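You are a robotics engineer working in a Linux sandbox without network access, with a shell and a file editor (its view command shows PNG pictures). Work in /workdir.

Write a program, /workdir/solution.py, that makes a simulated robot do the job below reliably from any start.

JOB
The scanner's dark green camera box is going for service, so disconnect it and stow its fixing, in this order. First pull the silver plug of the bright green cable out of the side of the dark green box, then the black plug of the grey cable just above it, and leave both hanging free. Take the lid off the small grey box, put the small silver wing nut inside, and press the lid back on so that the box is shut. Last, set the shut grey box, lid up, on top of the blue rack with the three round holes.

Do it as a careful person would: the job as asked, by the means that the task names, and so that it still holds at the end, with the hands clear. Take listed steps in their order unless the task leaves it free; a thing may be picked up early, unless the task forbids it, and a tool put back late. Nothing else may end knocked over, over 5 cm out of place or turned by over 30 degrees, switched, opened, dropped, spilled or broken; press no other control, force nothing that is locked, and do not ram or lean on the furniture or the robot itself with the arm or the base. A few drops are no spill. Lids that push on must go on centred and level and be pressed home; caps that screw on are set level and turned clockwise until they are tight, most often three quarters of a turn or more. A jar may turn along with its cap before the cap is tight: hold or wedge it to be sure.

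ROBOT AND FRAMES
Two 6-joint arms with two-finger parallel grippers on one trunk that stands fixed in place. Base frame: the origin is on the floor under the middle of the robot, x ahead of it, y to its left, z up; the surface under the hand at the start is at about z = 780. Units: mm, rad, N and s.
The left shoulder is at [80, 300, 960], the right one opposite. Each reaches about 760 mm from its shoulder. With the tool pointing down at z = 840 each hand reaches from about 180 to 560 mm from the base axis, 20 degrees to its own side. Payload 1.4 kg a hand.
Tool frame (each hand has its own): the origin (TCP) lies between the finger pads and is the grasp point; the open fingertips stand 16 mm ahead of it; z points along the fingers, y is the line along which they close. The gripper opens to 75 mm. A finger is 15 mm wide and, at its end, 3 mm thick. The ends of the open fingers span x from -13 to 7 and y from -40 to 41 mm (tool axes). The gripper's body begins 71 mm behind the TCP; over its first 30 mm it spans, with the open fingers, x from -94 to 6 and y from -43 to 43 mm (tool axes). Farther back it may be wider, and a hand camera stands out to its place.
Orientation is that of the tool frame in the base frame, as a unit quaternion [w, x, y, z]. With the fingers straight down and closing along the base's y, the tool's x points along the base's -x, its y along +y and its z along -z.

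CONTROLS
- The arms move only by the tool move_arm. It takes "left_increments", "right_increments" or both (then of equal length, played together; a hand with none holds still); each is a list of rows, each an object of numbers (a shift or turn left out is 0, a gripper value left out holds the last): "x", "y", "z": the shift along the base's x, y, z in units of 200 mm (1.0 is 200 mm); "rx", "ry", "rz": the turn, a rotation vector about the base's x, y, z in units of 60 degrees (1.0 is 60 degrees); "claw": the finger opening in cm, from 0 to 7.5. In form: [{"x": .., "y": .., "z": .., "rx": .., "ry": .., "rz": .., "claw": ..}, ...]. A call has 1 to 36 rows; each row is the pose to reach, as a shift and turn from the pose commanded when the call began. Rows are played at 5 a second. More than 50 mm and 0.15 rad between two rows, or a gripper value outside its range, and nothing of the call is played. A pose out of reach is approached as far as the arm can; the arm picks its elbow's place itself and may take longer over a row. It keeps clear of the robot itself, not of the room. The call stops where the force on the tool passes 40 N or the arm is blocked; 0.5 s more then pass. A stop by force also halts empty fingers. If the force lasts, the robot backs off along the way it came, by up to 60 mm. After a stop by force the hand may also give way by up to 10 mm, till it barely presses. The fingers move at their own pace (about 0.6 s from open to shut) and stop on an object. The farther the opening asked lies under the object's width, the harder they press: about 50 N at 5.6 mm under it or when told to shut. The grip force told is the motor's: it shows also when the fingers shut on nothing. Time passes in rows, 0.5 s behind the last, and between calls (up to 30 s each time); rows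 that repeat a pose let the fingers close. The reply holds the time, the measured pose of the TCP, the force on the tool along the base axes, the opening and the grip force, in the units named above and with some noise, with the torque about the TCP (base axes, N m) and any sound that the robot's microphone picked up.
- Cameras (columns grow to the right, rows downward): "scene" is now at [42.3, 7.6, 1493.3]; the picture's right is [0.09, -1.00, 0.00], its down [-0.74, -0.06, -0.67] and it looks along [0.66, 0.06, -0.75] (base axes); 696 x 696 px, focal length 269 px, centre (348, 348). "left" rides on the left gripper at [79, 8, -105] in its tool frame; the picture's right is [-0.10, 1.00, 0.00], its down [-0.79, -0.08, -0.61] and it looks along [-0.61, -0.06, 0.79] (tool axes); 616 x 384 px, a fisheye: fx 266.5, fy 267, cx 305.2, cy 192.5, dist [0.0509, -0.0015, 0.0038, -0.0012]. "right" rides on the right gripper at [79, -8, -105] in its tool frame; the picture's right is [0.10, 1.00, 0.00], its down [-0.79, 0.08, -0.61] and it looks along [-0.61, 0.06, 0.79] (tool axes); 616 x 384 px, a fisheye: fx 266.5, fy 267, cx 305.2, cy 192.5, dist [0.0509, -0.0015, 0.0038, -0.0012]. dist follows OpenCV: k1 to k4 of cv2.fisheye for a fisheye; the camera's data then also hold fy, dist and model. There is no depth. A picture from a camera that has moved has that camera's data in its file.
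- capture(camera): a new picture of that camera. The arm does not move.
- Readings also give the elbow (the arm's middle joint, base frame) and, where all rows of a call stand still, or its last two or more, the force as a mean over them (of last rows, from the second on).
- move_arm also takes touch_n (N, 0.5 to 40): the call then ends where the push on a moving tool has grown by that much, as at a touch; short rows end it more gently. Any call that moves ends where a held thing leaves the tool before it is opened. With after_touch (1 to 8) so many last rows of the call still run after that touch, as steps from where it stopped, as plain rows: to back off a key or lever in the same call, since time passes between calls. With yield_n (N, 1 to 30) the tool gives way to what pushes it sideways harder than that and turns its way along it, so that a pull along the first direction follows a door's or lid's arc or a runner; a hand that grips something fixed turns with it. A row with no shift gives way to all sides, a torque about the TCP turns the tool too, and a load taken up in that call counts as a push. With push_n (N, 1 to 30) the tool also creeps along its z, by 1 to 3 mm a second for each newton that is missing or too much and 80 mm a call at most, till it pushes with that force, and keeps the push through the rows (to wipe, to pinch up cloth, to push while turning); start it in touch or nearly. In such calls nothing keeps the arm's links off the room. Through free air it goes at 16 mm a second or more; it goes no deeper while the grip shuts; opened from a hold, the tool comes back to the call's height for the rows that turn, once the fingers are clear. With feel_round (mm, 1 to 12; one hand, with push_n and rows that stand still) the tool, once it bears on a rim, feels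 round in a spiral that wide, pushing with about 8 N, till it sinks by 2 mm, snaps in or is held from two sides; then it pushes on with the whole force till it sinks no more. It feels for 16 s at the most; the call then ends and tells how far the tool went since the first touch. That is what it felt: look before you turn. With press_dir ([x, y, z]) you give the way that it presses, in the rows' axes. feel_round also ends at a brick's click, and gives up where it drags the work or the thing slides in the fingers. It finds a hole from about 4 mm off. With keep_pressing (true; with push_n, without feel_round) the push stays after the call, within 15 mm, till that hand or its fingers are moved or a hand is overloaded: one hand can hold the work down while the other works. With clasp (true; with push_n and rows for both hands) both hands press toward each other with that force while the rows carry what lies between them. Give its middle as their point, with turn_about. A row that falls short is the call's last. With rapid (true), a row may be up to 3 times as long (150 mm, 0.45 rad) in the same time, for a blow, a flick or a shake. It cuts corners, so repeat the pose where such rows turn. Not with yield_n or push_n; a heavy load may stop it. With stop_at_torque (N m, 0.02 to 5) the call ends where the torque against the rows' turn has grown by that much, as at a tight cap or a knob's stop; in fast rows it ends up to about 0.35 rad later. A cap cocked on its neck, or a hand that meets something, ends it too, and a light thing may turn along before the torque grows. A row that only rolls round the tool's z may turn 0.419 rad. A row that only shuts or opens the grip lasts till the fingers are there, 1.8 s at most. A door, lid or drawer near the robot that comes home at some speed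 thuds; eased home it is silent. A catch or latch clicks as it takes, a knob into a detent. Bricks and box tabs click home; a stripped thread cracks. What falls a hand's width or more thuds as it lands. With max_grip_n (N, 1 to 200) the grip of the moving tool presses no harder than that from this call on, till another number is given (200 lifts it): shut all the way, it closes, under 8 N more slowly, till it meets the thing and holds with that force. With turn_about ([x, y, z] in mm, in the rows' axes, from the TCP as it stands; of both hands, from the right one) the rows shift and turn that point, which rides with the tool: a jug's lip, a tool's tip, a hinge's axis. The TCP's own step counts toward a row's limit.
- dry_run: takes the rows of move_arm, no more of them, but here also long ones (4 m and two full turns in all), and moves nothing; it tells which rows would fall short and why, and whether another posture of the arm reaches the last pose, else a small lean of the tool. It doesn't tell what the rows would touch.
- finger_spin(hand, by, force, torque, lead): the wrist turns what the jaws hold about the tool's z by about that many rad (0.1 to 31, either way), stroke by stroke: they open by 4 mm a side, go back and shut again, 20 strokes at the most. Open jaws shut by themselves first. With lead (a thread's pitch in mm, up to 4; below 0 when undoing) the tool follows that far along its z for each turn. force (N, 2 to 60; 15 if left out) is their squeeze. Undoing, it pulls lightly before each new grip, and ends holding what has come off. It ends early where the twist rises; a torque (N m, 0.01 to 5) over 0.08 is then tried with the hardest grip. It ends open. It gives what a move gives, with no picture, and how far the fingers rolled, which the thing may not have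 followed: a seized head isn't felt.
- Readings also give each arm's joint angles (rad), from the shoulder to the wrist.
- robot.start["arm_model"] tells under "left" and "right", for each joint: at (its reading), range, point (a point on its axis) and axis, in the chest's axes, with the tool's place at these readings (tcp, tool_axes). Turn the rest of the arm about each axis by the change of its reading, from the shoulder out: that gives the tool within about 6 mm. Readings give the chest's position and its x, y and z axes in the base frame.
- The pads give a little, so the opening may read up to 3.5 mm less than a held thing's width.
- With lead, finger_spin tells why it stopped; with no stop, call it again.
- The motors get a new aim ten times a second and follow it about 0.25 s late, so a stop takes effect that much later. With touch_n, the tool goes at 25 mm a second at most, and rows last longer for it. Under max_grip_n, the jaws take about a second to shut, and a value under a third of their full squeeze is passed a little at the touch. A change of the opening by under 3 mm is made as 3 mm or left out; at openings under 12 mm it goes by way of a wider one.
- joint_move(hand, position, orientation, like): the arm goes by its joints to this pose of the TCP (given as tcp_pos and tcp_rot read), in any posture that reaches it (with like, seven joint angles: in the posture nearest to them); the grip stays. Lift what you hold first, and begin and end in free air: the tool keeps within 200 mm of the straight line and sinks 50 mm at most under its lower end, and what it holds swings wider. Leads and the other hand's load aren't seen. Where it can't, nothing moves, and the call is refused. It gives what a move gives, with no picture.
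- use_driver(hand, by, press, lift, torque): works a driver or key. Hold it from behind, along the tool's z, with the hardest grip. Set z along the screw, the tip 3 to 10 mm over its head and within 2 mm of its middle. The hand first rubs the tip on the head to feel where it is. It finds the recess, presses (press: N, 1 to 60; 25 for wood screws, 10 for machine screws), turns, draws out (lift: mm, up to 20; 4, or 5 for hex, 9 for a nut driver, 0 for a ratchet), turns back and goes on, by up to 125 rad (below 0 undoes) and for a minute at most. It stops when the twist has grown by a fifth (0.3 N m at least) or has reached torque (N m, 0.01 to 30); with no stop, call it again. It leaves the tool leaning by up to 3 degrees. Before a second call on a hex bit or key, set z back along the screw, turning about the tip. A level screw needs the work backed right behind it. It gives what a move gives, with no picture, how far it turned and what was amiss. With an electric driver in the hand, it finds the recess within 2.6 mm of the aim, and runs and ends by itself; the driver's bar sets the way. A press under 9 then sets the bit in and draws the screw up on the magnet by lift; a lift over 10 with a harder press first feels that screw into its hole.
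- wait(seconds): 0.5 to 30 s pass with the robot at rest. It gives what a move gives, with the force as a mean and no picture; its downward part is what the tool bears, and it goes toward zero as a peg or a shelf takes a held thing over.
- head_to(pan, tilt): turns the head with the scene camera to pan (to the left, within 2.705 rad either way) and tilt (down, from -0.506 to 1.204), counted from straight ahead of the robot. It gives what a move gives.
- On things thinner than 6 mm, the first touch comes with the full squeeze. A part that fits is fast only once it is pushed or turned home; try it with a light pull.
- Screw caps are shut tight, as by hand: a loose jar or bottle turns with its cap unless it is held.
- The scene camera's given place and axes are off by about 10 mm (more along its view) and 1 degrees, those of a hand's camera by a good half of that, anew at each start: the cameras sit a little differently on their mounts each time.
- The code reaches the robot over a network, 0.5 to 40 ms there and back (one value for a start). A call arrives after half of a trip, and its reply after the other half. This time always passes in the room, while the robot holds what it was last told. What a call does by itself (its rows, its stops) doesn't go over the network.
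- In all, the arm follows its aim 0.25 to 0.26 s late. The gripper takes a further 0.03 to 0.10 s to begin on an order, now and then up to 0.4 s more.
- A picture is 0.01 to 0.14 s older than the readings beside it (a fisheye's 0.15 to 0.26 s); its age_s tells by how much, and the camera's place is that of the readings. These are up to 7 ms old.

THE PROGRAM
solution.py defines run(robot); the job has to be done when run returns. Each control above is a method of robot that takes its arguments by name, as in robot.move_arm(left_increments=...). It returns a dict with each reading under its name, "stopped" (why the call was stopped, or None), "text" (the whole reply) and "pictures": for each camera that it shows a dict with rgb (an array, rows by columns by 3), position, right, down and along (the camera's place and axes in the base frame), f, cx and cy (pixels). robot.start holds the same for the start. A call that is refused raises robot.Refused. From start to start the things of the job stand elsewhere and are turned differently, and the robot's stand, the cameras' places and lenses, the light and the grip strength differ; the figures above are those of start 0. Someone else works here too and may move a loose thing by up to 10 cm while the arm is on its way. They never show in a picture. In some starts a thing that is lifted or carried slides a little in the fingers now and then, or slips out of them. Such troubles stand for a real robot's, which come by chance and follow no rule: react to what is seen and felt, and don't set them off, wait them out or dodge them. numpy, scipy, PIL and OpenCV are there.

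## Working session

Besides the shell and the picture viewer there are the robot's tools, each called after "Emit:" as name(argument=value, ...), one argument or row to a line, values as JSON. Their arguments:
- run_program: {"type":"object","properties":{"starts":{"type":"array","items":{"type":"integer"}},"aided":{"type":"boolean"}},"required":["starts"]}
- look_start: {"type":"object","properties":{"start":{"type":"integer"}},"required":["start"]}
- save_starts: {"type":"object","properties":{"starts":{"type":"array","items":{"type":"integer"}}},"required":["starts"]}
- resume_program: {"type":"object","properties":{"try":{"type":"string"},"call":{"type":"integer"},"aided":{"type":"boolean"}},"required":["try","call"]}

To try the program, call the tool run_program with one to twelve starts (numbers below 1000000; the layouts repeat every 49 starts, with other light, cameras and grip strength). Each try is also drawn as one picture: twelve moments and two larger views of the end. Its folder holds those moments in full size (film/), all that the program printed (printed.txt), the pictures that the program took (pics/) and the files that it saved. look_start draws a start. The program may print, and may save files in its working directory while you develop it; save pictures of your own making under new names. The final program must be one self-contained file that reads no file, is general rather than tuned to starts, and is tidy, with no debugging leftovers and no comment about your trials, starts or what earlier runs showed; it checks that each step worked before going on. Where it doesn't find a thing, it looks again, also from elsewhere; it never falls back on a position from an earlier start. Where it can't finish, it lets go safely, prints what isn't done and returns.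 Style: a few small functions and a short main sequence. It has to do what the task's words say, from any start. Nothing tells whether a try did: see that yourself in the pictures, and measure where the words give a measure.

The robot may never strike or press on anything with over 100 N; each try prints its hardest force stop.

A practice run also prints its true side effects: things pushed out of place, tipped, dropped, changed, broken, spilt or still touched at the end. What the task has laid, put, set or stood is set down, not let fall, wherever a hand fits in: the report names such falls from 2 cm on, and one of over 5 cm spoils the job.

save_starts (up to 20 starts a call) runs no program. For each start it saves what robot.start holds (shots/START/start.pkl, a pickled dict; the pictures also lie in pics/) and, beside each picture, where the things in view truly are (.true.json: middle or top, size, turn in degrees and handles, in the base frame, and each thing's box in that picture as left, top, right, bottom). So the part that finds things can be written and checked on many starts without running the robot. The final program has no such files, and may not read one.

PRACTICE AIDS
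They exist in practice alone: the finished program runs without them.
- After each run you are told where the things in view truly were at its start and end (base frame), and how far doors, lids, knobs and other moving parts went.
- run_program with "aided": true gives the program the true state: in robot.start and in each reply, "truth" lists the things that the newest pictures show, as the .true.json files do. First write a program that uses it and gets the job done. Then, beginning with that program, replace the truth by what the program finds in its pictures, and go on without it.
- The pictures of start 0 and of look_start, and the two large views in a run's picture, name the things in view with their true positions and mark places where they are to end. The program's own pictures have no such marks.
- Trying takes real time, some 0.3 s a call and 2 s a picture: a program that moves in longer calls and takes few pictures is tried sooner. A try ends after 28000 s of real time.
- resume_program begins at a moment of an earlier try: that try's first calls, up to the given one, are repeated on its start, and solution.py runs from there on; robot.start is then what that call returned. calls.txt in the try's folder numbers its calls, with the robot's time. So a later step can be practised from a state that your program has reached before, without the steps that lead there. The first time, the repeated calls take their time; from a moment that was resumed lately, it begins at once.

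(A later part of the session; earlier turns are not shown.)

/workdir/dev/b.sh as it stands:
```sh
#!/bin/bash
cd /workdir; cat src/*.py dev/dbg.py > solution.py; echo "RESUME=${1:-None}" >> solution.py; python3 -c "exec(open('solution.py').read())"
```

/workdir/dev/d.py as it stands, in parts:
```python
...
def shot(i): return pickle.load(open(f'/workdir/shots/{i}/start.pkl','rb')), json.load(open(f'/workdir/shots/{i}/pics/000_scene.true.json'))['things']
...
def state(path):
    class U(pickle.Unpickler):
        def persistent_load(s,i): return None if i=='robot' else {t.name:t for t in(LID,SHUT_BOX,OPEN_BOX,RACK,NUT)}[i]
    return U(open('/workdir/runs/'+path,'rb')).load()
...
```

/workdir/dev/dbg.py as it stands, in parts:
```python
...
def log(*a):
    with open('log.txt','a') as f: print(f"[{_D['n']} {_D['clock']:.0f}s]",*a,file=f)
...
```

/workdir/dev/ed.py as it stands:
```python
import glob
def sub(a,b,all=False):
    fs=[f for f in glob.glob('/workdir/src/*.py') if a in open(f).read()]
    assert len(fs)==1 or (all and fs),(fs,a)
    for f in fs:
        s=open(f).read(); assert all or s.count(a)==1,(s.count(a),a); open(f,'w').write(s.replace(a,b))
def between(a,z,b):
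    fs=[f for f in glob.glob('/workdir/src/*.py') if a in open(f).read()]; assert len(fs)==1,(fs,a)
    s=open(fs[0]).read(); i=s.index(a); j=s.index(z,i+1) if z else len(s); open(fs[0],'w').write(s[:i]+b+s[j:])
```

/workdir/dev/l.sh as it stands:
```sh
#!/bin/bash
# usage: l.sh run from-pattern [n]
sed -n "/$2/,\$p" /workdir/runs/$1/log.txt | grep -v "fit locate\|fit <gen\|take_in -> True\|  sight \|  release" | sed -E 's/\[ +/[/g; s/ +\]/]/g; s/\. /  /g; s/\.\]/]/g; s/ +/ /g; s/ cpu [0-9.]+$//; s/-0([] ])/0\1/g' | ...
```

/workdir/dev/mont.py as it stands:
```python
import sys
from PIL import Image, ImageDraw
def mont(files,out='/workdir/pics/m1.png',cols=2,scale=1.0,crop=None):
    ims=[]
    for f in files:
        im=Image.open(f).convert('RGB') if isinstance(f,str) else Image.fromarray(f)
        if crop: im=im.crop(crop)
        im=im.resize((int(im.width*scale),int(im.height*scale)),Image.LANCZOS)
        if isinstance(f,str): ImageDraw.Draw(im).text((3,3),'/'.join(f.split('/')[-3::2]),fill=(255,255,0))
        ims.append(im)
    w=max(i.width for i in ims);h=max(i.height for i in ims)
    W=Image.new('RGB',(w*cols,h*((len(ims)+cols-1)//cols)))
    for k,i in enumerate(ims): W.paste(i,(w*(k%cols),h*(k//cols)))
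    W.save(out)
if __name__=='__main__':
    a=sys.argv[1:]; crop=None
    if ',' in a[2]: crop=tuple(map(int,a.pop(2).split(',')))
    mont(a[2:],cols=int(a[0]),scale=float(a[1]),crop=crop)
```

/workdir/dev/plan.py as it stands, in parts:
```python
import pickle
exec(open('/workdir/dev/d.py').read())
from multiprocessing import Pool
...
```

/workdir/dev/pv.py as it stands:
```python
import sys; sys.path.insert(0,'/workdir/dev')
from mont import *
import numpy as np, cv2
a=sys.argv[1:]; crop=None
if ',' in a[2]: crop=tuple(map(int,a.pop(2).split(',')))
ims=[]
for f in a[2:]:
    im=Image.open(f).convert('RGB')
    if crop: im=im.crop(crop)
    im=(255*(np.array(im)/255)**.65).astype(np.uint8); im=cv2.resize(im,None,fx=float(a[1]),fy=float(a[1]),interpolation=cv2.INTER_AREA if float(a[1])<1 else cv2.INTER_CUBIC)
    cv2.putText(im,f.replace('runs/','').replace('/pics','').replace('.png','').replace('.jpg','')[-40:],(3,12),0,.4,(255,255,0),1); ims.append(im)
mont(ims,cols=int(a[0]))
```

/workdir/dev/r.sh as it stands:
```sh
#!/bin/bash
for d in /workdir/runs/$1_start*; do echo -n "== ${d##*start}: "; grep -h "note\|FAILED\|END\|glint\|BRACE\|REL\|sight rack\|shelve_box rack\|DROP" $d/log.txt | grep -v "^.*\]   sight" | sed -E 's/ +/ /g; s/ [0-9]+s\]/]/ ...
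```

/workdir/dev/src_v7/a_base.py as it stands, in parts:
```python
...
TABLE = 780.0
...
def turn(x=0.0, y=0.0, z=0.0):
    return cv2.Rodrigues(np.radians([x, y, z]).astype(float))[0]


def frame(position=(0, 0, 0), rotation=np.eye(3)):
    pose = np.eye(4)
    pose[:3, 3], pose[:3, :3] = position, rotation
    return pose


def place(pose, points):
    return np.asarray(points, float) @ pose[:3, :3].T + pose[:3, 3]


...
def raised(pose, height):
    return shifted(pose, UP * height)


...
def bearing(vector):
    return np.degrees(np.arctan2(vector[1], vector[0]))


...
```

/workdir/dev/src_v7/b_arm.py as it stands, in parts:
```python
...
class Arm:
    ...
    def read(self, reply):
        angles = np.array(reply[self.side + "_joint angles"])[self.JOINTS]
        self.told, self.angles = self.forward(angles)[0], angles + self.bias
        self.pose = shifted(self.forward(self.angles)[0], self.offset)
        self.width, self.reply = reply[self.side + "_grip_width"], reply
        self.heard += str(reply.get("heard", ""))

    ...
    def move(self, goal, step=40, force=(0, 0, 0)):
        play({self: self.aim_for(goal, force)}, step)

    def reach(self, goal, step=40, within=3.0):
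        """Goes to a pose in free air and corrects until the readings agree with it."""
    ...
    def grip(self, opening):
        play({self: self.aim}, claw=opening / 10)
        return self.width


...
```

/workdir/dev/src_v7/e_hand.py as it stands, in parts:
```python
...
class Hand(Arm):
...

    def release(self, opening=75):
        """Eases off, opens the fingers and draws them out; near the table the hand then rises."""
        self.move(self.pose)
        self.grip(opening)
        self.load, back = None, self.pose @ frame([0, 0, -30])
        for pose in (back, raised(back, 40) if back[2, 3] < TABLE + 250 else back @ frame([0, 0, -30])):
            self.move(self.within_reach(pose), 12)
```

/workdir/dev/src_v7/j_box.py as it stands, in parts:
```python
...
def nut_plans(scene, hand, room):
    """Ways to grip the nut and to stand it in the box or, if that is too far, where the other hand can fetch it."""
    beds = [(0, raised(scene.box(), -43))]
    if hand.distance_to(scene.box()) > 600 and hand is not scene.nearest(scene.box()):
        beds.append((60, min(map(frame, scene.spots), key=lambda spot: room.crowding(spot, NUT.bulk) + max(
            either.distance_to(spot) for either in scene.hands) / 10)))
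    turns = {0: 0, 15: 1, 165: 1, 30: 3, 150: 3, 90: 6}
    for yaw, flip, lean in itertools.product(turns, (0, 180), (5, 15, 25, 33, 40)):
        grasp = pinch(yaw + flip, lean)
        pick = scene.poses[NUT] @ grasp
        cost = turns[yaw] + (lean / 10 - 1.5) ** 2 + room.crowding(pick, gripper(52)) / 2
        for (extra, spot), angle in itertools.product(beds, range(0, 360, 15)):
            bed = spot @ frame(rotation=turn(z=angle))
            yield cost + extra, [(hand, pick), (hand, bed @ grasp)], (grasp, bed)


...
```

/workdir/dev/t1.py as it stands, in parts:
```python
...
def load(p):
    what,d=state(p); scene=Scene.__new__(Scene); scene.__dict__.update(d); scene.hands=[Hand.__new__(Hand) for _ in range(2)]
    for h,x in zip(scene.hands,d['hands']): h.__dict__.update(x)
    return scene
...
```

```bash
cd /workdir; python3 - <<'EOF'
import glob,collections
C=collections.Counter(); W=collections.Counter()
for f in glob.glob('/workdir/runs/06[0-3]_*/moves.txt')+glob.glob('/workdir/runs/05[46]_*/moves.txt'):
    L=[l.split() for l in open(f)]
    for a,b in zip(L,L[1:]):
        if b[-3:-1]==['grip','release']:
            w0,w1=float(a[-4]),float(b[-4]); d=min((w1-t for t in (38,75,w0+12,w0+25)),key=abs); C[round(d,1)]+=1
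            if abs(w1-w0-12)<1: W[round(w0)]+=1
print(sorted(C.items())); print(sorted(W.items()))
EOF
cat > /tmp/e.py <<'EOF'
import sys; sys.path.insert(0,'/workdir/dev')
from ed import *
sub('''    def release(self, opening=75):
        """Eases off, opens the fingers and draws them out; near the table the hand then rises."""
        self.move(self.pose)
        self.grip(opening)
''','''    def spread(self, opening):
        """Opens the fingers; if they jam between the box's walls, they grip again and try a little higher."""
        self.grip(opening)
        for _ in range(3):
            if self.width < opening - 0.8:
                self.grip(0)
                self.reach(raised(self.pose, 5), 6, 2)
                self.grip(opening)

    def release(self, opening=75):
        """Eases off, opens the fingers and draws them out; near the table the hand then rises."""
        self.move(self.pose)
        self.spread(opening)
''')
EOF
python3 /tmp/e.py; dev/b.sh "('063_start79',102,1)"
```

```text
[(-0.5, 2), (-0.4, 7), (-0.3, 13), (-0.2, 60), (-0.1, 106), (0.0, 136), (0.1, 55), (0.2, 11), (0.3, 1)]
[(2, 5), (11, 24), (12, 26), (13, 12), (36, 5), (37, 1)]
```

Emit:
resume_program(
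  try="063_start79",
  call=102,
  aided=true,
)

```text
start 79: the program ran to its end; ended at 259 s after 67 calls; force stops 0; side effects: none; picture: runs/064_start79/film.png
truly, at the start (base frame, mm): data plug middle [650.0, 226.0, 1226.0], turned -120.0 degrees; trigger plug middle [659.0, 231.0, 1268.0], turned -120.0 degrees; parts box middle [460.0, 72.0, 802.0], turned -90.0 degrees; wing nut middle [409.0, 160.0, 790.0], turned 158.0 degrees; blue component rack middle [716.0, -156.0, 830.0], turned -119.0 degrees; parts box lid middle [460.0, 522.0, 835.0], turned -90.0 degrees; parts box lid middle [460.0, 72.0, 835.0], turned -90.0 degrees; parts box middle [460.0, 522.0, 802.0], turned -90.0 degrees; black scanner lead middle [762.0, 447.0, 937.0]; spray can button middle [655.0, 615.0, 927.0], slid to -0.0 (shut 0.0, open 4.0); matting spray can middle [655.0, 615.0, 848.0], turned -90.0 degrees; black link cable middle [707.0, 389.0, 1161.0]; green data cable middle [654.0, 291.0, 1241.0]
truly, at the end (base frame, mm): data plug middle [653.0, 245.0, 1178.0], turned -128.0 degrees; trigger plug middle [655.0, 250.0, 1233.0], turned -125.0 degrees; parts box middle [431.0, -146.0, 802.0], turned -50.0 degrees; wing nut middle [427.0, -142.0, 794.0], turned 40.0 degrees; blue component rack middle [716.0, -156.0, 830.0], turned -119.0 degrees; parts box lid middle [458.0, -369.0, 790.0], turned -101.0 degrees; parts box lid middle [460.0, 522.0, 835.0], turned -90.0 degrees; gauge block middle [420.0, 770.0, 794.0], turned -85.0 degrees; parts box middle [460.0, 522.0, 802.0], turned -90.0 degrees
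truly, parts that move: spray can button slides from 0 (shut) to 4 (open) mm: -0 at the start, -0 to -0 on the way, -0 at the end; camera box data socket slides from 0 (shut) to 0 (open) mm: -0 at the start, -0 to -0 on the way, 0 at the end; camera box trigger socket slides from 0 (shut) to 0 (open) mm: 0 at the start, 0 to 0 on the way, 0 at the end
```

```bash
cd /workdir; awk '$1>=136 && $1<=152' runs/064_start79/moves.txt | cut -d' ' -f1-3,10- | cut -c1-80 | grep -i "spread\|release"; cat > /tmp/e.py <<'EOF'
import sys; sys.path.insert(0,'/workdir/dev')
from ed import *
sub('''        for (extra, spot), angle in itertools.product(beds, range(0, 360, 15)):
''','''        angles = (-15, 0, 15, 165, 180, 195) if yaw == 90 else range(0, 360, 15)   # a wide grip fits lengthwise only
        for (extra, spot), angle in itertools.product(beds, angles):
''')
EOF
python3 /tmp/e.py; python3 dev/plan.py > /tmp/plan_new2.txt 2>&1; diff <(sed 's/:.*open.* | nut/ nut/; s/| shut.*//' /tmp/plan_old.txt) <(sed 's/:.*open.* | nut/ nut/; s/| shut.*//' /tmp/plan_new2.txt); grep -c FAIL /tmp/plan_new2.txt; dev/b.sh; awk 'length>120' src/*.py
```

```text
142 r 1 | 424 -136 804 | F -1 0 1 w 36.3 move _mv release
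143 r 1 | 424 -136 804 | F 1 0 2 w 38.2 grip spread release
144 r 1 | 424 -136 804 | F 0 0 3 w 36.5 grip spread release
146 r 1 | 424 -136 809 | F 0 0 -2 w 42.0 grip spread release
147 r 1 | 424 -136 809 | F 2 1 0 w 36.3 grip spread release
150 r 1 | 424 -136 814 | F 0 0 -2 w 46.2 grip spread release
151 r 1 | 425 -136 815 | F 2 0 0 w 36.3 grip spread release
9c9
< 8 nut r33 s496,413 
---
> 8 nut r33 s496,340 
0
```

Emit:
run_program(
  starts=[79,76,81,98,99,100,101,102,104,105,106,107],
  aided=true,
)

```text
start 79: the program ran to its end; ended at 390 s after 261 calls; force stops 0; side effects: none; picture: runs/065_start79/film.png
truly, at the start (base frame, mm): data plug middle [650.0, 226.0, 1226.0], turned -120.0 degrees; trigger plug middle [659.0, 231.0, 1268.0], turned -120.0 degrees; parts box middle [460.0, 72.0, 802.0], turned -90.0 degrees; wing nut middle [409.0, 160.0, 790.0], turned 158.0 degrees; blue component rack middle [716.0, -156.0, 830.0], turned -119.0 degrees; parts box lid middle [460.0, 522.0, 835.0], turned -90.0 degrees; parts box lid middle [460.0, 72.0, 835.0], turned -90.0 degrees; parts box middle [460.0, 522.0, 802.0], turned -90.0 degrees; black scanner lead middle [762.0, 447.0, 937.0]; spray can button middle [655.0, 615.0, 927.0], slid to -0.0 (shut 0.0, open 4.0); matting spray can middle [655.0, 615.0, 848.0], turned -90.0 degrees; black link cable middle [707.0, 389.0, 1161.0]; green data cable middle [654.0, 291.0, 1241.0]
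truly, at the end (base frame, mm): data plug middle [653.0, 245.0, 1178.0], turned -128.0 degrees; trigger plug middle [656.0, 251.0, 1233.0], turned -125.0 degrees; parts box middle [692.0, -210.0, 848.0], turned -79.0 degrees; blue component rack middle [716.0, -156.0, 830.0], turned -119.0 degrees; parts box lid middle [460.0, 522.0, 835.0], turned -90.0 degrees; parts box middle [460.0, 522.0, 802.0], turned -90.0 degrees
truly, parts that move: spray can button slides from 0 (shut) to 4 (open) mm: -0 at the start, -0 to -0 on the way, -0 at the end; camera box data socket slides from 0 (shut) to 0 (open) mm: -0 at the start, -0 to -0 on the way, 0 at the end; camera box trigger socket slides from 0 (shut) to 0 (open) mm: 0 at the start, 0 to 0 on the way, 0 at the end
The job is done.

start 76: the program ran to its end; ended at 388 s after 267 calls; force stops 0; side effects: none; picture: runs/065_start76/film.png
truly, at the start (base frame, mm): data plug middle [600.0, 226.0, 1226.0], turned -120.0 degrees; trigger plug middle [609.0, 231.0, 1268.0], turned -120.0 degrees; parts box middle [332.0, -50.0, 802.0], turned -90.0 degrees; wing nut middle [310.0, 147.0, 790.0], turned -72.0 degrees; blue component rack middle [569.0, -143.0, 830.0], turned 119.0 degrees; parts box lid middle [332.0, 400.0, 835.0], turned -90.0 degrees; parts box middle [332.0, 400.0, 802.0], turned -90.0 degrees; parts box lid middle [332.0, -50.0, 835.0], turned -90.0 degrees; black scanner lead middle [712.0, 447.0, 937.0]; spray can button middle [605.0, 615.0, 927.0], slid to -0.0 (shut 0.0, open 4.0); matting spray can middle [605.0, 615.0, 848.0], turned -90.0 degrees; black link cable middle [657.0, 389.0, 1161.0]; green data cable middle [604.0, 291.0, 1241.0]; camera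 box data socket middle [629.0, 209.0, 1226.0], slid to -0.0 (shut 0.0, open 0.0); grey trigger cable middle [604.0, 282.0, 1270.0]
truly, at the end (base frame, mm): data plug middle [603.0, 245.0, 1178.0], turned -128.0 degrees; trigger plug middle [606.0, 250.0, 1231.0], turned -125.0 degrees; parts box middle [605.0, -192.0, 848.0], turned -102.0 degrees; blue component rack middle [569.0, -143.0, 830.0], turned 119.0 degrees; parts box lid middle [332.0, 400.0, 835.0], turned -90.0 degrees; parts box middle [332.0, 400.0, 802.0], turned -90.0 degrees; gauge block middle [370.0, 770.0, 794.0], turned -85.0 degrees; gauge block middle [370.0, 835.0, 791.0], turned -89.0 degrees; gauge block tray middle [370.0, 835.0, 784.0], turned -90.0 degrees
truly, parts that move: spray can button slides from 0 (shut) to 4 (open) mm: -0 at the start, -0 to -0 on the way, -0 at the end; camera box data socket slides from 0 (shut) to 0 (open) mm: -0 at the start, -0 to -0 on the way, 0 at the end; camera box trigger socket slides from 0 (shut) to 0 (open) mm: 0 at the start, 0 to 0 on the way, 0 at the end
The job is done.

start 81: the program ran to its end; ended at 370 s after 252 calls; force stops 0; side effects: none; picture: runs/065_start81/film.png
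truly, at the start (base frame, mm): data plug middle [650.0, 226.0, 1226.0], turned -120.0 degrees; trigger plug middle [659.0, 231.0, 1268.0], turned -120.0 degrees; parts box middle [403.0, -50.0, 802.0], turned -90.0 degrees; wing nut middle [481.0, 75.0, 790.0], turned -72.0 degrees; blue component rack middle [648.0, -63.0, 830.0], turned -103.0 degrees; parts box lid middle [403.0, 400.0, 835.0], turned -90.0 degrees; parts box middle [403.0, 400.0, 802.0], turned -90.0 degrees; parts box lid middle [403.0, -50.0, 835.0], turned -90.0 degrees; black scanner lead middle [762.0, 447.0, 937.0]; matting spray can middle [655.0, 615.0, 848.0], turned -90.0 degrees; spray can button middle [655.0, 615.0, 927.0], slid to -0.0 (shut 0.0, open 4.0); black link cable middle [707.0, 389.0, 1161.0]; green data cable middle [654.0, 291.0, 1241.0]
truly, at the end (base frame, mm): data plug middle [653.0, 245.0, 1178.0], turned -128.0 degrees; trigger plug middle [655.0, 250.0, 1232.0], turned -126.0 degrees; parts box middle [635.0, -120.0, 848.0], turned -63.0 degrees; wing nut middle [641.0, -125.0, 840.0], turned -62.0 degrees; blue component rack middle [648.0, -63.0, 830.0], turned -103.0 degrees; parts box lid middle [403.0, 400.0, 835.0], turned -90.0 degrees; parts box middle [403.0, 400.0, 802.0], turned -90.0 degrees
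truly, parts that move: spray can button slides from 0 (shut) to 4 (open) mm: -0 at the start, -0 to -0 on the way, -0 at the end; camera box data socket slides from 0 (shut) to 0 (open) mm: -0 at the start, -0 to -0 on the way, 0 at the end; camera box trigger socket slides from 0 (shut) to 0 (open) mm: 0 at the start, 0 to 0 on the way, 0 at the end
The job is done.

start 98: the program ran to its end; ended at 400 s after 268 calls; force stops 0; side effects: none; picture: runs/065_start98/film.png
truly, at the start (base frame, mm): data plug middle [650.0, 276.0, 1226.0], turned -120.0 degrees; trigger plug middle [659.0, 281.0, 1268.0], turned -120.0 degrees; parts box middle [460.0, -152.0, 802.0], turned -90.0 degrees; wing nut middle [542.0, -19.0, 790.0], turned 50.0 degrees; blue component rack middle [733.0, -178.0, 830.0], turned 160.0 degrees; parts box lid middle [460.0, 298.0, 835.0], turned -90.0 degrees; parts box middle [460.0, 298.0, 802.0], turned -90.0 degrees; parts box lid middle [460.0, -152.0, 835.0], turned -90.0 degrees; black scanner lead middle [762.0, 497.0, 937.0]; black link cable middle [707.0, 439.0, 1161.0]; green data cable middle [654.0, 341.0, 1241.0]; camera box data socket middle [679.0, 259.0, 1226.0], slid to -0.0 (shut 0.0, open 0.0)
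truly, at the end (base frame, mm): data plug middle [653.0, 295.0, 1178.0], turned -128.0 degrees; trigger plug middle [656.0, 301.0, 1231.0], turned -125.0 degrees; parts box middle [678.0, -153.0, 848.0], turned -61.0 degrees; blue component rack middle [733.0, -178.0, 830.0], turned 160.0 degrees
truly, parts that move: camera box data socket slides from 0 (shut) to 0 (open) mm: -0 at the start, -0 to -0 on the way, 0 at the end; camera box trigger socket slides from 0 (shut) to 0 (open) mm: 0 at the start, 0 to 0 on the way, 0 at the end
The job is done.

start 99: the program ran to its end; ended at 386 s after 287 calls; force stops 0; side effects: none; picture: runs/065_start99/film.png
truly, at the start (base frame, mm): data plug middle [600.0, 226.0, 1226.0], turned -120.0 degrees; trigger plug middle [609.0, 231.0, 1268.0], turned -120.0 degrees; parts box middle [348.0, -50.0, 802.0], turned -90.0 degrees; wing nut middle [393.0, 142.0, 790.0], turned -44.0 degrees; blue component rack middle [591.0, -80.0, 830.0], turned 110.0 degrees; parts box lid middle [348.0, 400.0, 835.0], turned -90.0 degrees; parts box middle [348.0, 400.0, 802.0], turned -90.0 degrees; parts box lid middle [348.0, -50.0, 835.0], turned -90.0 degrees; black scanner lead middle [712.0, 447.0, 937.0]; spray can button middle [605.0, 615.0, 927.0], slid to -0.0 (shut 0.0, open 4.0); matting spray can middle [605.0, 615.0, 848.0], turned -90.0 degrees; black link cable middle [657.0, 389.0, 1161.0]; green data cable middle [604.0, 291.0, 1241.0]; camera box data socket middle [629.0, 209.0, 1226.0], slid to -0.0 (shut 0.0, open 0.0); grey trigger cable middle [604.0, 282.0, 1270.0]
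truly, at the end (base frame, mm): data plug middle [603.0, 245.0, 1178.0], turned -128.0 degrees; trigger plug middle [604.0, 250.0, 1230.0], turned -128.0 degrees; parts box middle [575.0, -23.0, 848.0], turned -48.0 degrees; blue component rack middle [591.0, -80.0, 830.0], turned 110.0 degrees; parts box lid middle [348.0, 400.0, 835.0], turned -90.0 degrees; parts box middle [348.0, 400.0, 802.0], turned -90.0 degrees; gauge block middle [370.0, 770.0, 794.0], turned -85.0 degrees; gauge block middle [370.0, 835.0, 791.0], turned -89.0 degrees; gauge block tray middle [370.0, 835.0, 784.0], turned -90.0 degrees
truly, parts that move: spray can button slides from 0 (shut) to 4 (open) mm: -0 at the start, -0 to -0 on the way, -0 at the end; camera box data socket slides from 0 (shut) to 0 (open) mm: -0 at the start, -0 to -0 on the way, 0 at the end; camera box trigger socket slides from 0 (shut) to 0 (open) mm: 0 at the start, 0 to 0 on the way, 0 at the end
Could not put the wing nut in the box: the fingers missed the wing nut
The job is done.

start 100: the program ran to its end; ended at 384 s after 254 calls; force stops 0; side effects: none; picture: runs/065_start100/film.png
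truly, at the start (base frame, mm): data plug middle [650.0, 226.0, 1226.0], turned -120.0 degrees; trigger plug middle [659.0, 231.0, 1268.0], turned -120.0 degrees; parts box middle [460.0, -205.0, 802.0], turned -90.0 degrees; wing nut middle [472.0, -71.0, 790.0], turned 54.0 degrees; blue component rack middle [780.0, -261.0, 830.0], turned -153.0 degrees; parts box lid middle [460.0, 245.0, 835.0], turned -90.0 degrees; parts box middle [460.0, 245.0, 802.0], turned -90.0 degrees; parts box lid middle [460.0, -205.0, 835.0], turned -90.0 degrees; black scanner lead middle [762.0, 447.0, 937.0]; spray can button middle [655.0, 615.0, 927.0], slid to -0.0 (shut 0.0, open 4.0); matting spray can middle [655.0, 615.0, 848.0], turned -90.0 degrees; black link cable middle [707.0, 389.0, 1161.0]; green data cable middle [654.0, 291.0, 1241.0]
truly, at the end (base frame, mm): data plug middle [653.0, 245.0, 1178.0], turned -128.0 degrees; trigger plug middle [656.0, 250.0, 1233.0], turned -125.0 degrees; parts box middle [725.0, -286.0, 848.0], turned -114.0 degrees; wing nut middle [726.0, -288.0, 840.0], turned -8.0 degrees; blue component rack middle [780.0, -261.0, 830.0], turned -153.0 degrees; gauge block middle [420.0, 770.0, 794.0], turned -85.0 degrees
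truly, parts that move: spray can button slides from 0 (shut) to 4 (open) mm: -0 at the start, -0 to -0 on the way, -0 at the end; camera box data socket slides from 0 (shut) to 0 (open) mm: -0 at the start, -0 to -0 on the way, -0 at the end; camera box trigger socket slides from 0 (shut) to 0 (open) mm: 0 at the start, 0 to 0 on the way, 0 at the end
The job is done.

start 101: the program ran to its end; ended at 421 s after 277 calls; force stops 0; side effects: none; picture: runs/065_start101/film.png
truly, at the start (base frame, mm): data plug middle [700.0, 176.0, 1226.0], turned -120.0 degrees; trigger plug middle [709.0, 181.0, 1268.0], turned -120.0 degrees; parts box middle [461.0, -100.0, 802.0], turned -90.0 degrees; wing nut middle [568.0, 76.0, 790.0], turned -82.0 degrees; blue component rack middle [706.0, -293.0, 830.0], turned 90.0 degrees; parts box lid middle [461.0, 350.0, 835.0], turned -90.0 degrees; parts box middle [461.0, 350.0, 802.0], turned -90.0 degrees; parts box lid middle [461.0, -100.0, 835.0], turned -90.0 degrees; spray can button middle [705.0, 565.0, 927.0], slid to -0.0 (shut 0.0, open 4.0); matting spray can middle [705.0, 565.0, 848.0], turned -90.0 degrees; black scanner lead middle [812.0, 397.0, 937.0]; gauge block middle [470.0, 720.0, 794.0], turned -85.0 degrees
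truly, at the end (base frame, mm): data plug middle [703.0, 195.0, 1178.0], turned -128.0 degrees; trigger plug middle [707.0, 198.0, 1228.0], turned -128.0 degrees; parts box middle [707.0, -355.0, 848.0], turned -98.0 degrees; wing nut middle [710.0, -358.0, 840.0], turned -125.0 degrees; blue component rack middle [706.0, -293.0, 830.0], turned 90.0 degrees; gauge block middle [470.0, 720.0, 794.0], turned -85.0 degrees
truly, parts that move: spray can button slides from 0 (shut) to 4 (open) mm: -0 at the start, -0 to -0 on the way, -0 at the end; camera box data socket slides from 0 (shut) to 0 (open) mm: -0 at the start, -0 to -0 on the way, 0 at the end; camera box trigger socket slides from 0 (shut) to 0 (open) mm: 0 at the start, 0 to 0 on the way, 0 at the end
The job is done.

start 102: the program ran to its end; ended at 437 s after 295 calls; force stops 0; side effects: none; picture: runs/065_start102/film.png
truly, at the start (base frame, mm): data plug middle [650.0, 276.0, 1226.0], turned -120.0 degrees; trigger plug middle [659.0, 281.0, 1268.0], turned -120.0 degrees; parts box middle [460.0, 32.0, 802.0], turned -90.0 degrees; wing nut middle [447.0, 193.0, 790.0], turned 170.0 degrees; blue component rack middle [667.0, -184.0, 830.0], turned -14.0 degrees; parts box lid middle [460.0, 482.0, 835.0], turned -90.0 degrees; parts box middle [460.0, 482.0, 802.0], turned -90.0 degrees; parts box lid middle [460.0, 32.0, 835.0], turned -90.0 degrees; black scanner lead middle [762.0, 497.0, 937.0]; black link cable middle [707.0, 439.0, 1161.0]; green data cable middle [654.0, 341.0, 1241.0]; camera box data socket middle [679.0, 259.0, 1226.0], slid to -0.0 (shut 0.0, open 0.0)
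truly, at the end (base frame, mm): data plug middle [653.0, 295.0, 1178.0], turned -128.0 degrees; trigger plug middle [656.0, 301.0, 1232.0], turned -125.0 degrees; parts box middle [614.0, -165.0, 848.0], turned -144.0 degrees; blue component rack middle [667.0, -184.0, 830.0], turned -14.0 degrees; parts box lid middle [460.0, 482.0, 835.0], turned -90.0 degrees
truly, parts that move: camera box data socket slides from 0 (shut) to 0 (open) mm: -0 at the start, -0 to -0 on the way, 0 at the end; camera box trigger socket slides from 0 (shut) to 0 (open) mm: 0 at the start, 0 to 0 on the way, 0 at the end; spray can button slides from 0 (shut) to 4 (open) mm: -0 at the start, -0 to -0 on the way, -0 at the end
Could not put the wing nut in the box: the wing nut is not where it was seen
The job is done.

start 104: the program ran to its end; ended at 391 s after 279 calls; force stops 0; side effects: none; picture: runs/065_start104/film.png
truly, at the start (base frame, mm): data plug middle [650.0, 276.0, 1226.0], turned -120.0 degrees; trigger plug middle [659.0, 281.0, 1268.0], turned -120.0 degrees; parts box middle [460.0, 119.0, 802.0], turned -90.0 degrees; wing nut middle [493.0, 251.0, 790.0], turned -93.0 degrees; blue component rack middle [640.0, -4.0, 830.0], turned 78.0 degrees; parts box lid middle [460.0, 119.0, 835.0], turned -90.0 degrees; parts box lid middle [460.0, 569.0, 835.0], turned -90.0 degrees; parts box middle [460.0, 569.0, 802.0], turned -90.0 degrees; black scanner lead middle [762.0, 497.0, 937.0]; black link cable middle [707.0, 439.0, 1161.0]; green data cable middle [654.0, 341.0, 1241.0]; camera box data socket middle [679.0, 259.0, 1226.0], slid to -0.0 (shut 0.0, open 0.0); spray can button middle [655.0, 665.0, 927.0], slid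 to -0.0 (shut 0.0, open 4.0); matting spray can middle [655.0, 665.0, 848.0], turned -90.0 degrees
truly, at the end (base frame, mm): data plug middle [653.0, 295.0, 1178.0], turned -129.0 degrees; trigger plug middle [657.0, 301.0, 1231.0], turned -125.0 degrees; parts box middle [656.0, 53.0, 848.0], turned -122.0 degrees; blue component rack middle [640.0, -4.0, 830.0], turned 78.0 degrees; parts box lid middle [460.0, 569.0, 835.0], turned -90.0 degrees; parts box middle [460.0, 569.0, 802.0], turned -90.0 degrees; gauge block middle [420.0, 820.0, 794.0], turned -85.0 degrees
truly, parts that move: camera box data socket slides from 0 (shut) to 0 (open) mm: -0 at the start, -0 to -0 on the way, 0 at the end; spray can button slides from 0 (shut) to 4 (open) mm: -0 at the start, -0 to -0 on the way, -0 at the end; camera box trigger socket slides from 0 (shut) to 0 (open) mm: 0 at the start, 0 to 0 on the way, 0 at the end; calibrate key slides from 0 (shut) to 3 (open) mm: -0 at the start, -0 to -0 on the way, -0 at the end
The job is done.

start 105: the program ran to its end; ended at 388 s after 266 calls; force stops 0; side effects: none; picture: runs/065_start105/film.png
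truly, at the start (base frame, mm): data plug middle [650.0, 176.0, 1226.0], turned -120.0 degrees; trigger plug middle [659.0, 181.0, 1268.0], turned -120.0 degrees; parts box middle [460.0, -22.0, 802.0], turned -90.0 degrees; wing nut middle [461.0, 128.0, 790.0], turned 7.0 degrees; blue component rack middle [700.0, -155.0, 830.0], turned -137.0 degrees; parts box lid middle [460.0, 428.0, 835.0], turned -90.0 degrees; parts box middle [460.0, 428.0, 802.0], turned -90.0 degrees; parts box lid middle [460.0, -22.0, 835.0], turned -90.0 degrees; spray can button middle [655.0, 565.0, 927.0], slid to -0.0 (shut 0.0, open 4.0); matting spray can middle [655.0, 565.0, 848.0], turned -90.0 degrees; black scanner lead middle [762.0, 397.0, 937.0]; black link cable middle [707.0, 339.0, 1161.0]; gauge block middle [420.0, 720.0, 794.0], turned -85.0 degrees; green data cable middle [654.0, 241.0, 1241.0]
truly, at the end (base frame, mm): data plug middle [652.0, 195.0, 1178.0], turned -129.0 degrees; trigger plug middle [654.0, 198.0, 1233.0], turned -127.0 degrees; parts box middle [653.0, -193.0, 848.0], turned -98.0 degrees; wing nut middle [656.0, -200.0, 840.0], turned -99.0 degrees; blue component rack middle [700.0, -155.0, 830.0], turned -137.0 degrees; gauge block middle [420.0, 720.0, 794.0], turned -85.0 degrees
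truly, parts that move: spray can button slides from 0 (shut) to 4 (open) mm: -0 at the start, -0 to -0 on the way, -0 at the end; camera box data socket slides from 0 (shut) to 0 (open) mm: -0 at the start, -0 to -0 on the way, 0 at the end; camera box trigger socket slides from 0 (shut) to 0 (open) mm: 0 at the start, 0 to 0 on the way, 0 at the end
The job is done.

start 106: the program ran to its end; ended at 382 s after 262 calls; force stops 0; side effects: none; picture: runs/065_start106/film.png
truly, at the start (base frame, mm): data plug middle [650.0, 176.0, 1226.0], turned -120.0 degrees; trigger plug middle [659.0, 181.0, 1268.0], turned -120.0 degrees; parts box middle [460.0, -247.0, 802.0], turned -90.0 degrees; wing nut middle [594.0, -49.0, 790.0], turned -77.0 degrees; blue component rack middle [714.0, -304.0, 830.0], turned -58.0 degrees; parts box lid middle [460.0, -247.0, 835.0], turned -90.0 degrees; parts box lid middle [460.0, 203.0, 835.0], turned -90.0 degrees; parts box middle [460.0, 203.0, 802.0], turned -90.0 degrees; matting spray can middle [655.0, 565.0, 848.0], turned -90.0 degrees; spray can button middle [655.0, 565.0, 927.0], slid to -0.0 (shut 0.0, open 4.0); black scanner lead middle [762.0, 397.0, 937.0]; black link cable middle [707.0, 339.0, 1161.0]; gauge block middle [420.0, 720.0, 794.0], turned -85.0 degrees; green data cable middle [654.0, 241.0, 1241.0]
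truly, at the end (base frame, mm): data plug middle [653.0, 195.0, 1178.0], turned -128.0 degrees; trigger plug middle [656.0, 199.0, 1233.0], turned -124.0 degrees; parts box middle [682.0, -250.0, 848.0], turned -86.0 degrees; blue component rack middle [714.0, -304.0, 830.0], turned -58.0 degrees; gauge block middle [420.0, 720.0, 794.0], turned -85.0 degrees; gauge block middle [420.0, 785.0, 791.0], turned -89.0 degrees; gauge block tray middle [420.0, 785.0, 784.0], turned -90.0 degrees
truly, parts that move: spray can button slides from 0 (shut) to 4 (open) mm: -0 at the start, -0 to -0 on the way, -0 at the end; camera box data socket slides from 0 (shut) to 0 (open) mm: -0 at the start, -0 to -0 on the way, 0 at the end; camera box trigger socket slides from 0 (shut) to 0 (open) mm: 0 at the start, 0 to 0 on the way, 0 at the end
The job is done.

start 107: the program ran to its end; ended at 441 s after 305 calls; force stops 0; side effects: none; picture: runs/065_start107/film.png
truly, at the start (base frame, mm): data plug middle [550.0, 226.0, 1226.0], turned -120.0 degrees; trigger plug middle [559.0, 231.0, 1268.0], turned -120.0 degrees; parts box middle [439.0, -50.0, 802.0], turned -90.0 degrees; wing nut middle [432.0, 56.0, 790.0], turned 63.0 degrees; blue component rack middle [739.0, -214.0, 830.0], turned -92.0 degrees; parts box lid middle [439.0, 400.0, 835.0], turned -90.0 degrees; parts box middle [439.0, 400.0, 802.0], turned -90.0 degrees; parts box lid middle [439.0, -50.0, 835.0], turned -90.0 degrees; black scanner lead middle [662.0, 447.0, 937.0]; black link cable middle [607.0, 389.0, 1161.0]; spray can button middle [555.0, 615.0, 927.0], slid to -0.0 (shut 0.0, open 4.0); matting spray can middle [555.0, 615.0, 848.0], turned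 -90.0 degrees; green data cable middle [554.0, 291.0, 1241.0]; camera box data socket middle [579.0, 209.0, 1226.0], slid to -0.0 (shut 0.0, open 0.0); grey trigger cable middle [554.0, 282.0, 1270.0]; camera box trigger socket middle [587.0, 215.0, 1268.0], slid to 0.0 (shut 0.0, open 0.0)
truly, at the end (base frame, mm): data plug middle [548.0, 280.0, 1155.0], turned -153.0 degrees; trigger plug middle [544.0, 292.0, 1213.0], turned -162.0 degrees; parts box middle [734.0, -271.0, 848.0], turned -3.0 degrees; blue component rack middle [739.0, -214.0, 830.0], turned -92.0 degrees; gauge block middle [311.0, 773.0, 794.0], turned -93.0 degrees; gauge block middle [310.0, 825.0, 791.0], turned -95.0 degrees; gauge block tray middle [310.0, 825.0, 784.0], turned -96.0 degrees; sponge middle [412.0, 777.0, 796.0]; parts box lid middle [439.0, 400.0, 835.0], turned -90.0 degrees; gauge block middle [317.0, 889.0, 789.0], turned -99.0 degrees; parts box middle [439.0, 400.0, 802.0], turned -90.0 degrees
truly, parts that move: spray can button slides from 0 (shut) to 4 (open) mm: -0 at the start, -0 to -0 on the way, -0 at the end; camera box data socket slides from 0 (shut) to 0 (open) mm: -0 at the start, -0 to -0 on the way, 0 at the end; camera box trigger socket slides from 0 (shut) to 0 (open) mm: 0 at the start, 0 to 0 on the way, 0 at the end; bench scale tare button slides from 0 (shut) to 2 (open) mm: -0 at the start, -0 to -0 on the way, -0 at the end; gauge lift knob slides from 0 (shut) to 30 (open) mm: -0.1 at the start, -0.1 to -0.1 on the way, -0.1 at the end; turning ring rack turns from 0 (shut) to 180 (open) degrees: -0 at the start, -0 to -0 on the way, -0 at the end; fourth neck screw shank slides from 0 (shut) to 2 (open) mm: 0 at the start, 0 to 0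 on the way, 0 at the end; fourth neck clamp screw turns from 0 (shut) to 720 (open) degrees: 0 at the start, 0 to 0 on the way, 0 at the end
Could not put the wing nut in the box: the fingers missed the wing nut
The job is done.
```

```bash
cd /workdir; cp -r src dev/src_v8; dev/r.sh 065 | grep -v "^== \(76\|79\|81\|98\|10[01456]\)"; dev/l.sh 065_start107 "STEP pull the silver" 13 | cut -c1-170; dev/l.sh 065_start107 "STEP put the wing" 24 | grep -v "fit sight\|glint" | cut -c1-170; dev/l.sh 065_start99 "STEP put the wing" 22 | grep "nut" | cut -c1-150; python3 - <<'EOF'
import pickle,glob
last={}
for f in sorted(glob.glob('/workdir/runs/065_start107/d/*.pic')):
    p=pickle.load(open(f,'rb'))
    for t in p['truth']:
        if t['name'] in('data plug','trigger plug','gauge block tray'):
            if max(abs(a-b) for a,b in zip(last.get(t['name'],(0,0,0)),t['centre']))>2: print(f[-7:-4],t['name'],t['centre'],'last seen',last.get(t['name']+'n'))
            last[t['name']]=t['centre']; last[t['name']+'n']=f[-7:-4]
EOF
```

```text
== 102: pop pop pop B7 g0.17  [123] F 'the wing nut is not where it was seen' g0.19  g0.58  [ 1 -1 1] [ 1 -1 0] snap rack 0.85 [ -3 -11 -8] [295] END cpu 81 
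== 107: pop pop pop B6 g0.23  [140] F 'the fingers missed the wing nut' g0.10  g0.73  [ 0 1 0] snap rack 0.59 [ 0 0 -1] [305] END cpu 80 
== 99: pop pop pop B7 g0.09  [133] F 'the fingers missed the wing nut' g0.11  g0.56  [ 0 0 0] snap rack 0.69 [ 0 -4 -1] [287] END cpu 42 
[0 0s] STEP pull the silver plug
[5 12s] TRUE box [439, -50, 802] -90.0 0 | nut [432, 56, 790] 63.0 0 | rack [739, -214, 830] -92.0 0 | lid [439, -50, 835] -90.0 0
[5 12s] fit reach_plug scanner q=0.69 [5.4 -6.3 -9] [-1.6 -1.5 -1.3] at [547 222 1229] -31
[8 15s] TRUE lid [439, 400, 835] -90.0 0
[8 15s] fit reach_plug scanner q=0.71 [-1.8 3.7 6.8] [0 -0.7 -1] at [546 226 1236] -32
[13 22s] note None pop []
[18 28s] STEP pull the black plug
[21 30s] fit reach_plug scanner q=0.73 [6.1 -7.3 -7.3] [-1.8 -1.5 -1.5] at [548 221 1231] -31
[25 35s] fit reach_plug scanner q=0.66 [-1.3 3.8 4.8] [0.2 0 -0.7] at [547 225 1236] -32
[29 41s] note None pop []
[34 47s] STEP take the lid off the box
[42 62s] TRUE box [439, 400, 802] -90.0 0
[42 62s] cheapest -> (right, 270, 20, [400 -225 825] [0 0 -57.1])
[100 158s] STEP put the wing nut in the box
[112 181s] TRUE lid [544, -80, 790] -94.0 0
[121 199s] nut s=0.32 [-12 4 0] at [341 744 780] 16
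[121 199s] find_nut 40 -> [340.6 744.2 780] [0 0 16] 
[121 199s] cheapest 25 -> ([-6.7 -3.9 16.2] [-180 40 -150], [399.7 -227.1 782] [0 0 -86]) 
[127 205s] nut s=0.44 [6 15 0] at [347 759 780] 48
[127 205s] find_nut 20 -> [346.6 759.2 780] [0 0 48] 
[140 216s] FAILED Failed('the fingers missed the wing nut') ['stow_nut', '<genexpr>', 'carry_nut', 'close_on']
[140 216s] STEP let go
[147 225s] STEP put the wing nut in the box
[162 245s] nut s=0.94 [-2 5 0] at [441 71 780] 64
[162 245s] find_nut 40 -> [441.2 71.3 780] [0 0 64] 
[162 245s] cheapest 25 -> ([-3 0.8 18.6] [180 15 165], [399.7 -227.1 782] [0 0 49.1]) 
[167 250s] nut s=1.19 [-3 2 0] at [438 73 780] 64
[167 250s] find_nut 20 -> [438.2 73.3 780] [0 0 64] 
[178 260s] close_on right wing nut [1.8 0 18.8] [-176 -14.5 164.5] (1, 42) -> | now [435.7 73 799.8] [179.6 15.4 -131] w 11.3 
[184 270s] set_down right [399.7 -227.1 782] [0 0 49.1] -> | now [397.6 -228.9 800.4] [179.9 14.8 -146] w 11.3 
[194 283s] TRUE box [394, -237, 802] -56.0 0 | nut [389, -239, 794] 33.0 0
[100 149s] STEP put the wing nut in the box
[118 171s] nut s=0.81 [1 5 0] at [403 155 780] 144
[118 171s] find_nut 40 -> [403.5 155.4 780] [0 0 144] 
[125 177s] nut s=1.48 [0 3 0] at [403 158 780] 140
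[125 177s] find_nut 20 -> [403.5 158.4 780] [0 0 140] 
[133 186s] FAILED Failed('the fingers missed the wing nut') ['stow_nut', '<genexpr>', 'carry_nut', 'close_on']
[140 199s] STEP put the wing nut in the box
[143 201s] TRUE nut [339, 95, 790] -97.0 0
[155 215s] nut s=1.04 [5 5 0] at [348 106 780] 84
[155 215s] find_nut 40 -> [347.9 105.6 780] [0 0 84] 
[161 221s] nut s=1.47 [-3 2 0] at [345 108 780] 84
[161 221s] find_nut 20 -> [344.9 107.6 780] [0 0 84] 
[168 228s] close_on right wing nut [1.8 0 18.8] [180 -15 180] (1, 42) -> | now [345.9 105.5 803.1] [-179.7 15.3 -95.8] w 11.4 
005 data plug [550.0, 226.0, 1226.0] last seen None
005 trigger plug [559.0, 231.0, 1268.0] last seen None
021 data plug [553.0, 245.0, 1178.0] last seen 008
042 trigger plug [556.0, 251.0, 1231.0] last seen 025
042 gauge block tray [320.0, 835.0, 784.0] last seen None
121 data plug [548.0, 280.0, 1155.0] last seen 112
121 trigger plug [544.0, 292.0, 1213.0] last seen 112
150 gauge block tray [310.0, 825.0, 784.0] last seen 127
```

```bash
cd /workdir; cat > /tmp/t3.py <<'EOF'
exec(open('/workdir/dev/d.py').read())
import re
np.set_printoptions(precision=2,suppress=True,linewidth=200)
A=[];B=[];far=[]
for d in sorted(glob.glob('/workdir/runs/06[0-5]_*')+glob.glob('/workdir/runs/05[2469]_*')):
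    try: L=open(d+'/log.txt').read()
    except: continue
    for s,span,res in re.findall(r'nut s=(-?[\d.]+).*\n.*find_nut (\d+) -> (.?)',L):
        if res=='[': (A if span=='40' else B).append((float(s),d[14:]))
    fs=sorted(glob.glob(d+'/state_*.pkl'),key=lambda f:int(f.split('_')[-1][:-4]))
    s=[x for w,x in (state(f[14:]) for f in fs) if w.startswith('put the')]
    if s:
        s=s[0]; F=inv(frame([*s['scanner'][:2,3],TABLE],turn(z=bearing(s['scanner'][:3,0])+30)))
        far.append((d[14:],[tuple(int(x) for x in place(F,p[:3,3])[:2]) for p in s['specks'][:4]]))
print(len(A),sorted(A)[:14]); print(len(B),sorted(B)[:14])
print([f for f in far if len(f[1])!=1][:30])
P=np.array([f[1][0] for f in far if len(f[1])==1]); print(P.min(0),P.max(0))
o=[]
for i in range(35):
    T={t['name']:t for t in shot(i)[1]}
    if 'wing nut' in T and 'data plug' in T: o.append(place(inv(frame(T['data plug']['centre'],turn(z=T['data plug']['yaw']+120))),T['wing nut']['centre']))
print(np.min(o,0),np.max(o,0))
EOF
python3 /tmp/t3.py; rm -f pics/m1.png; python3 dev/pv.py 2 1 runs/065_start107/d/121_*nut.jpg runs/065_start107/d/127_*nut.jpg
```

```text
104 [(0.18, '061_start54'), (0.22, '062_start103'), (0.28, '062_start152'), (0.3, '054_start24'), (0.32, '065_start107'), (0.33, '065_start106'), (0.36, '056_start5'), (0.38, '064_start79'), (0.39, '061_start60'), (0.4, '065_start105'), (0.41, '065_start79'), (0.42, '063_start78'), (0.45, '059_start30'), (0.45, '062_start54')]
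98 [(0.44, '065_start107'), (0.5, '054_start24'), (0.52, '063_start67'), (0.55, '060_start56'), (0.57, '056_start5'), (0.58, '065_start102'), (0.59, '059_start33'), (0.6, '062_start54'), (0.61, '056_start32'), (0.61, '065_start101'), (0.63, '062_start109'), (0.64, '059_start34'), (0.65, '059_start32'), (0.66, '056_start33')]
[('054_start25', [(-205, -147), (-274, 120)]), ('054_start26', [(34, 362), (-10, 372), (-140, -66)]), ('056_start16', [(-109, -478), (-121, -478), (-133, -478), (-145, -477)]), ('056_start33', [(-259, 16), (-277, -18)]), ('056_start5', [(-65, -332), (-77, -332), (-89, -331), (-101, -331)]), ('059_start13', [(-158, -415), (-115, -108)]), ('059_start16', [(-109, -478), (-121, -478), (-133, -477), (-145, -477)]), ('059_start33', [(-260, 16), (-277, -18)]), ('061_start58', [(-106, 231), (-79, -169), (-254, 127), (-253, 276)]), ('062_start103', [(-36, -200), (-256, 423)]), ('062_start152', [(-36, -205), (-259, -486)]), ('062_start58', [(-82, -169), (-252, 276), (-255, 126), (-257, -22)]), ('062_start62', [(-155, -411), (-125, -112)]), ('063_start65', [(-116, -478), (-128, -478), (-140, -478), (-152, -477)]), ('063_start74', [(-201, -155), (-272, 117)]), ('063_start82', [(-260, 11), (-279, -22)]), ('065_start107', [(-100, -162), (-266, 280)])]
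[-281 -307] [-19  14]
[-290. -386. -436.] [ -56.    8. -436.]
```

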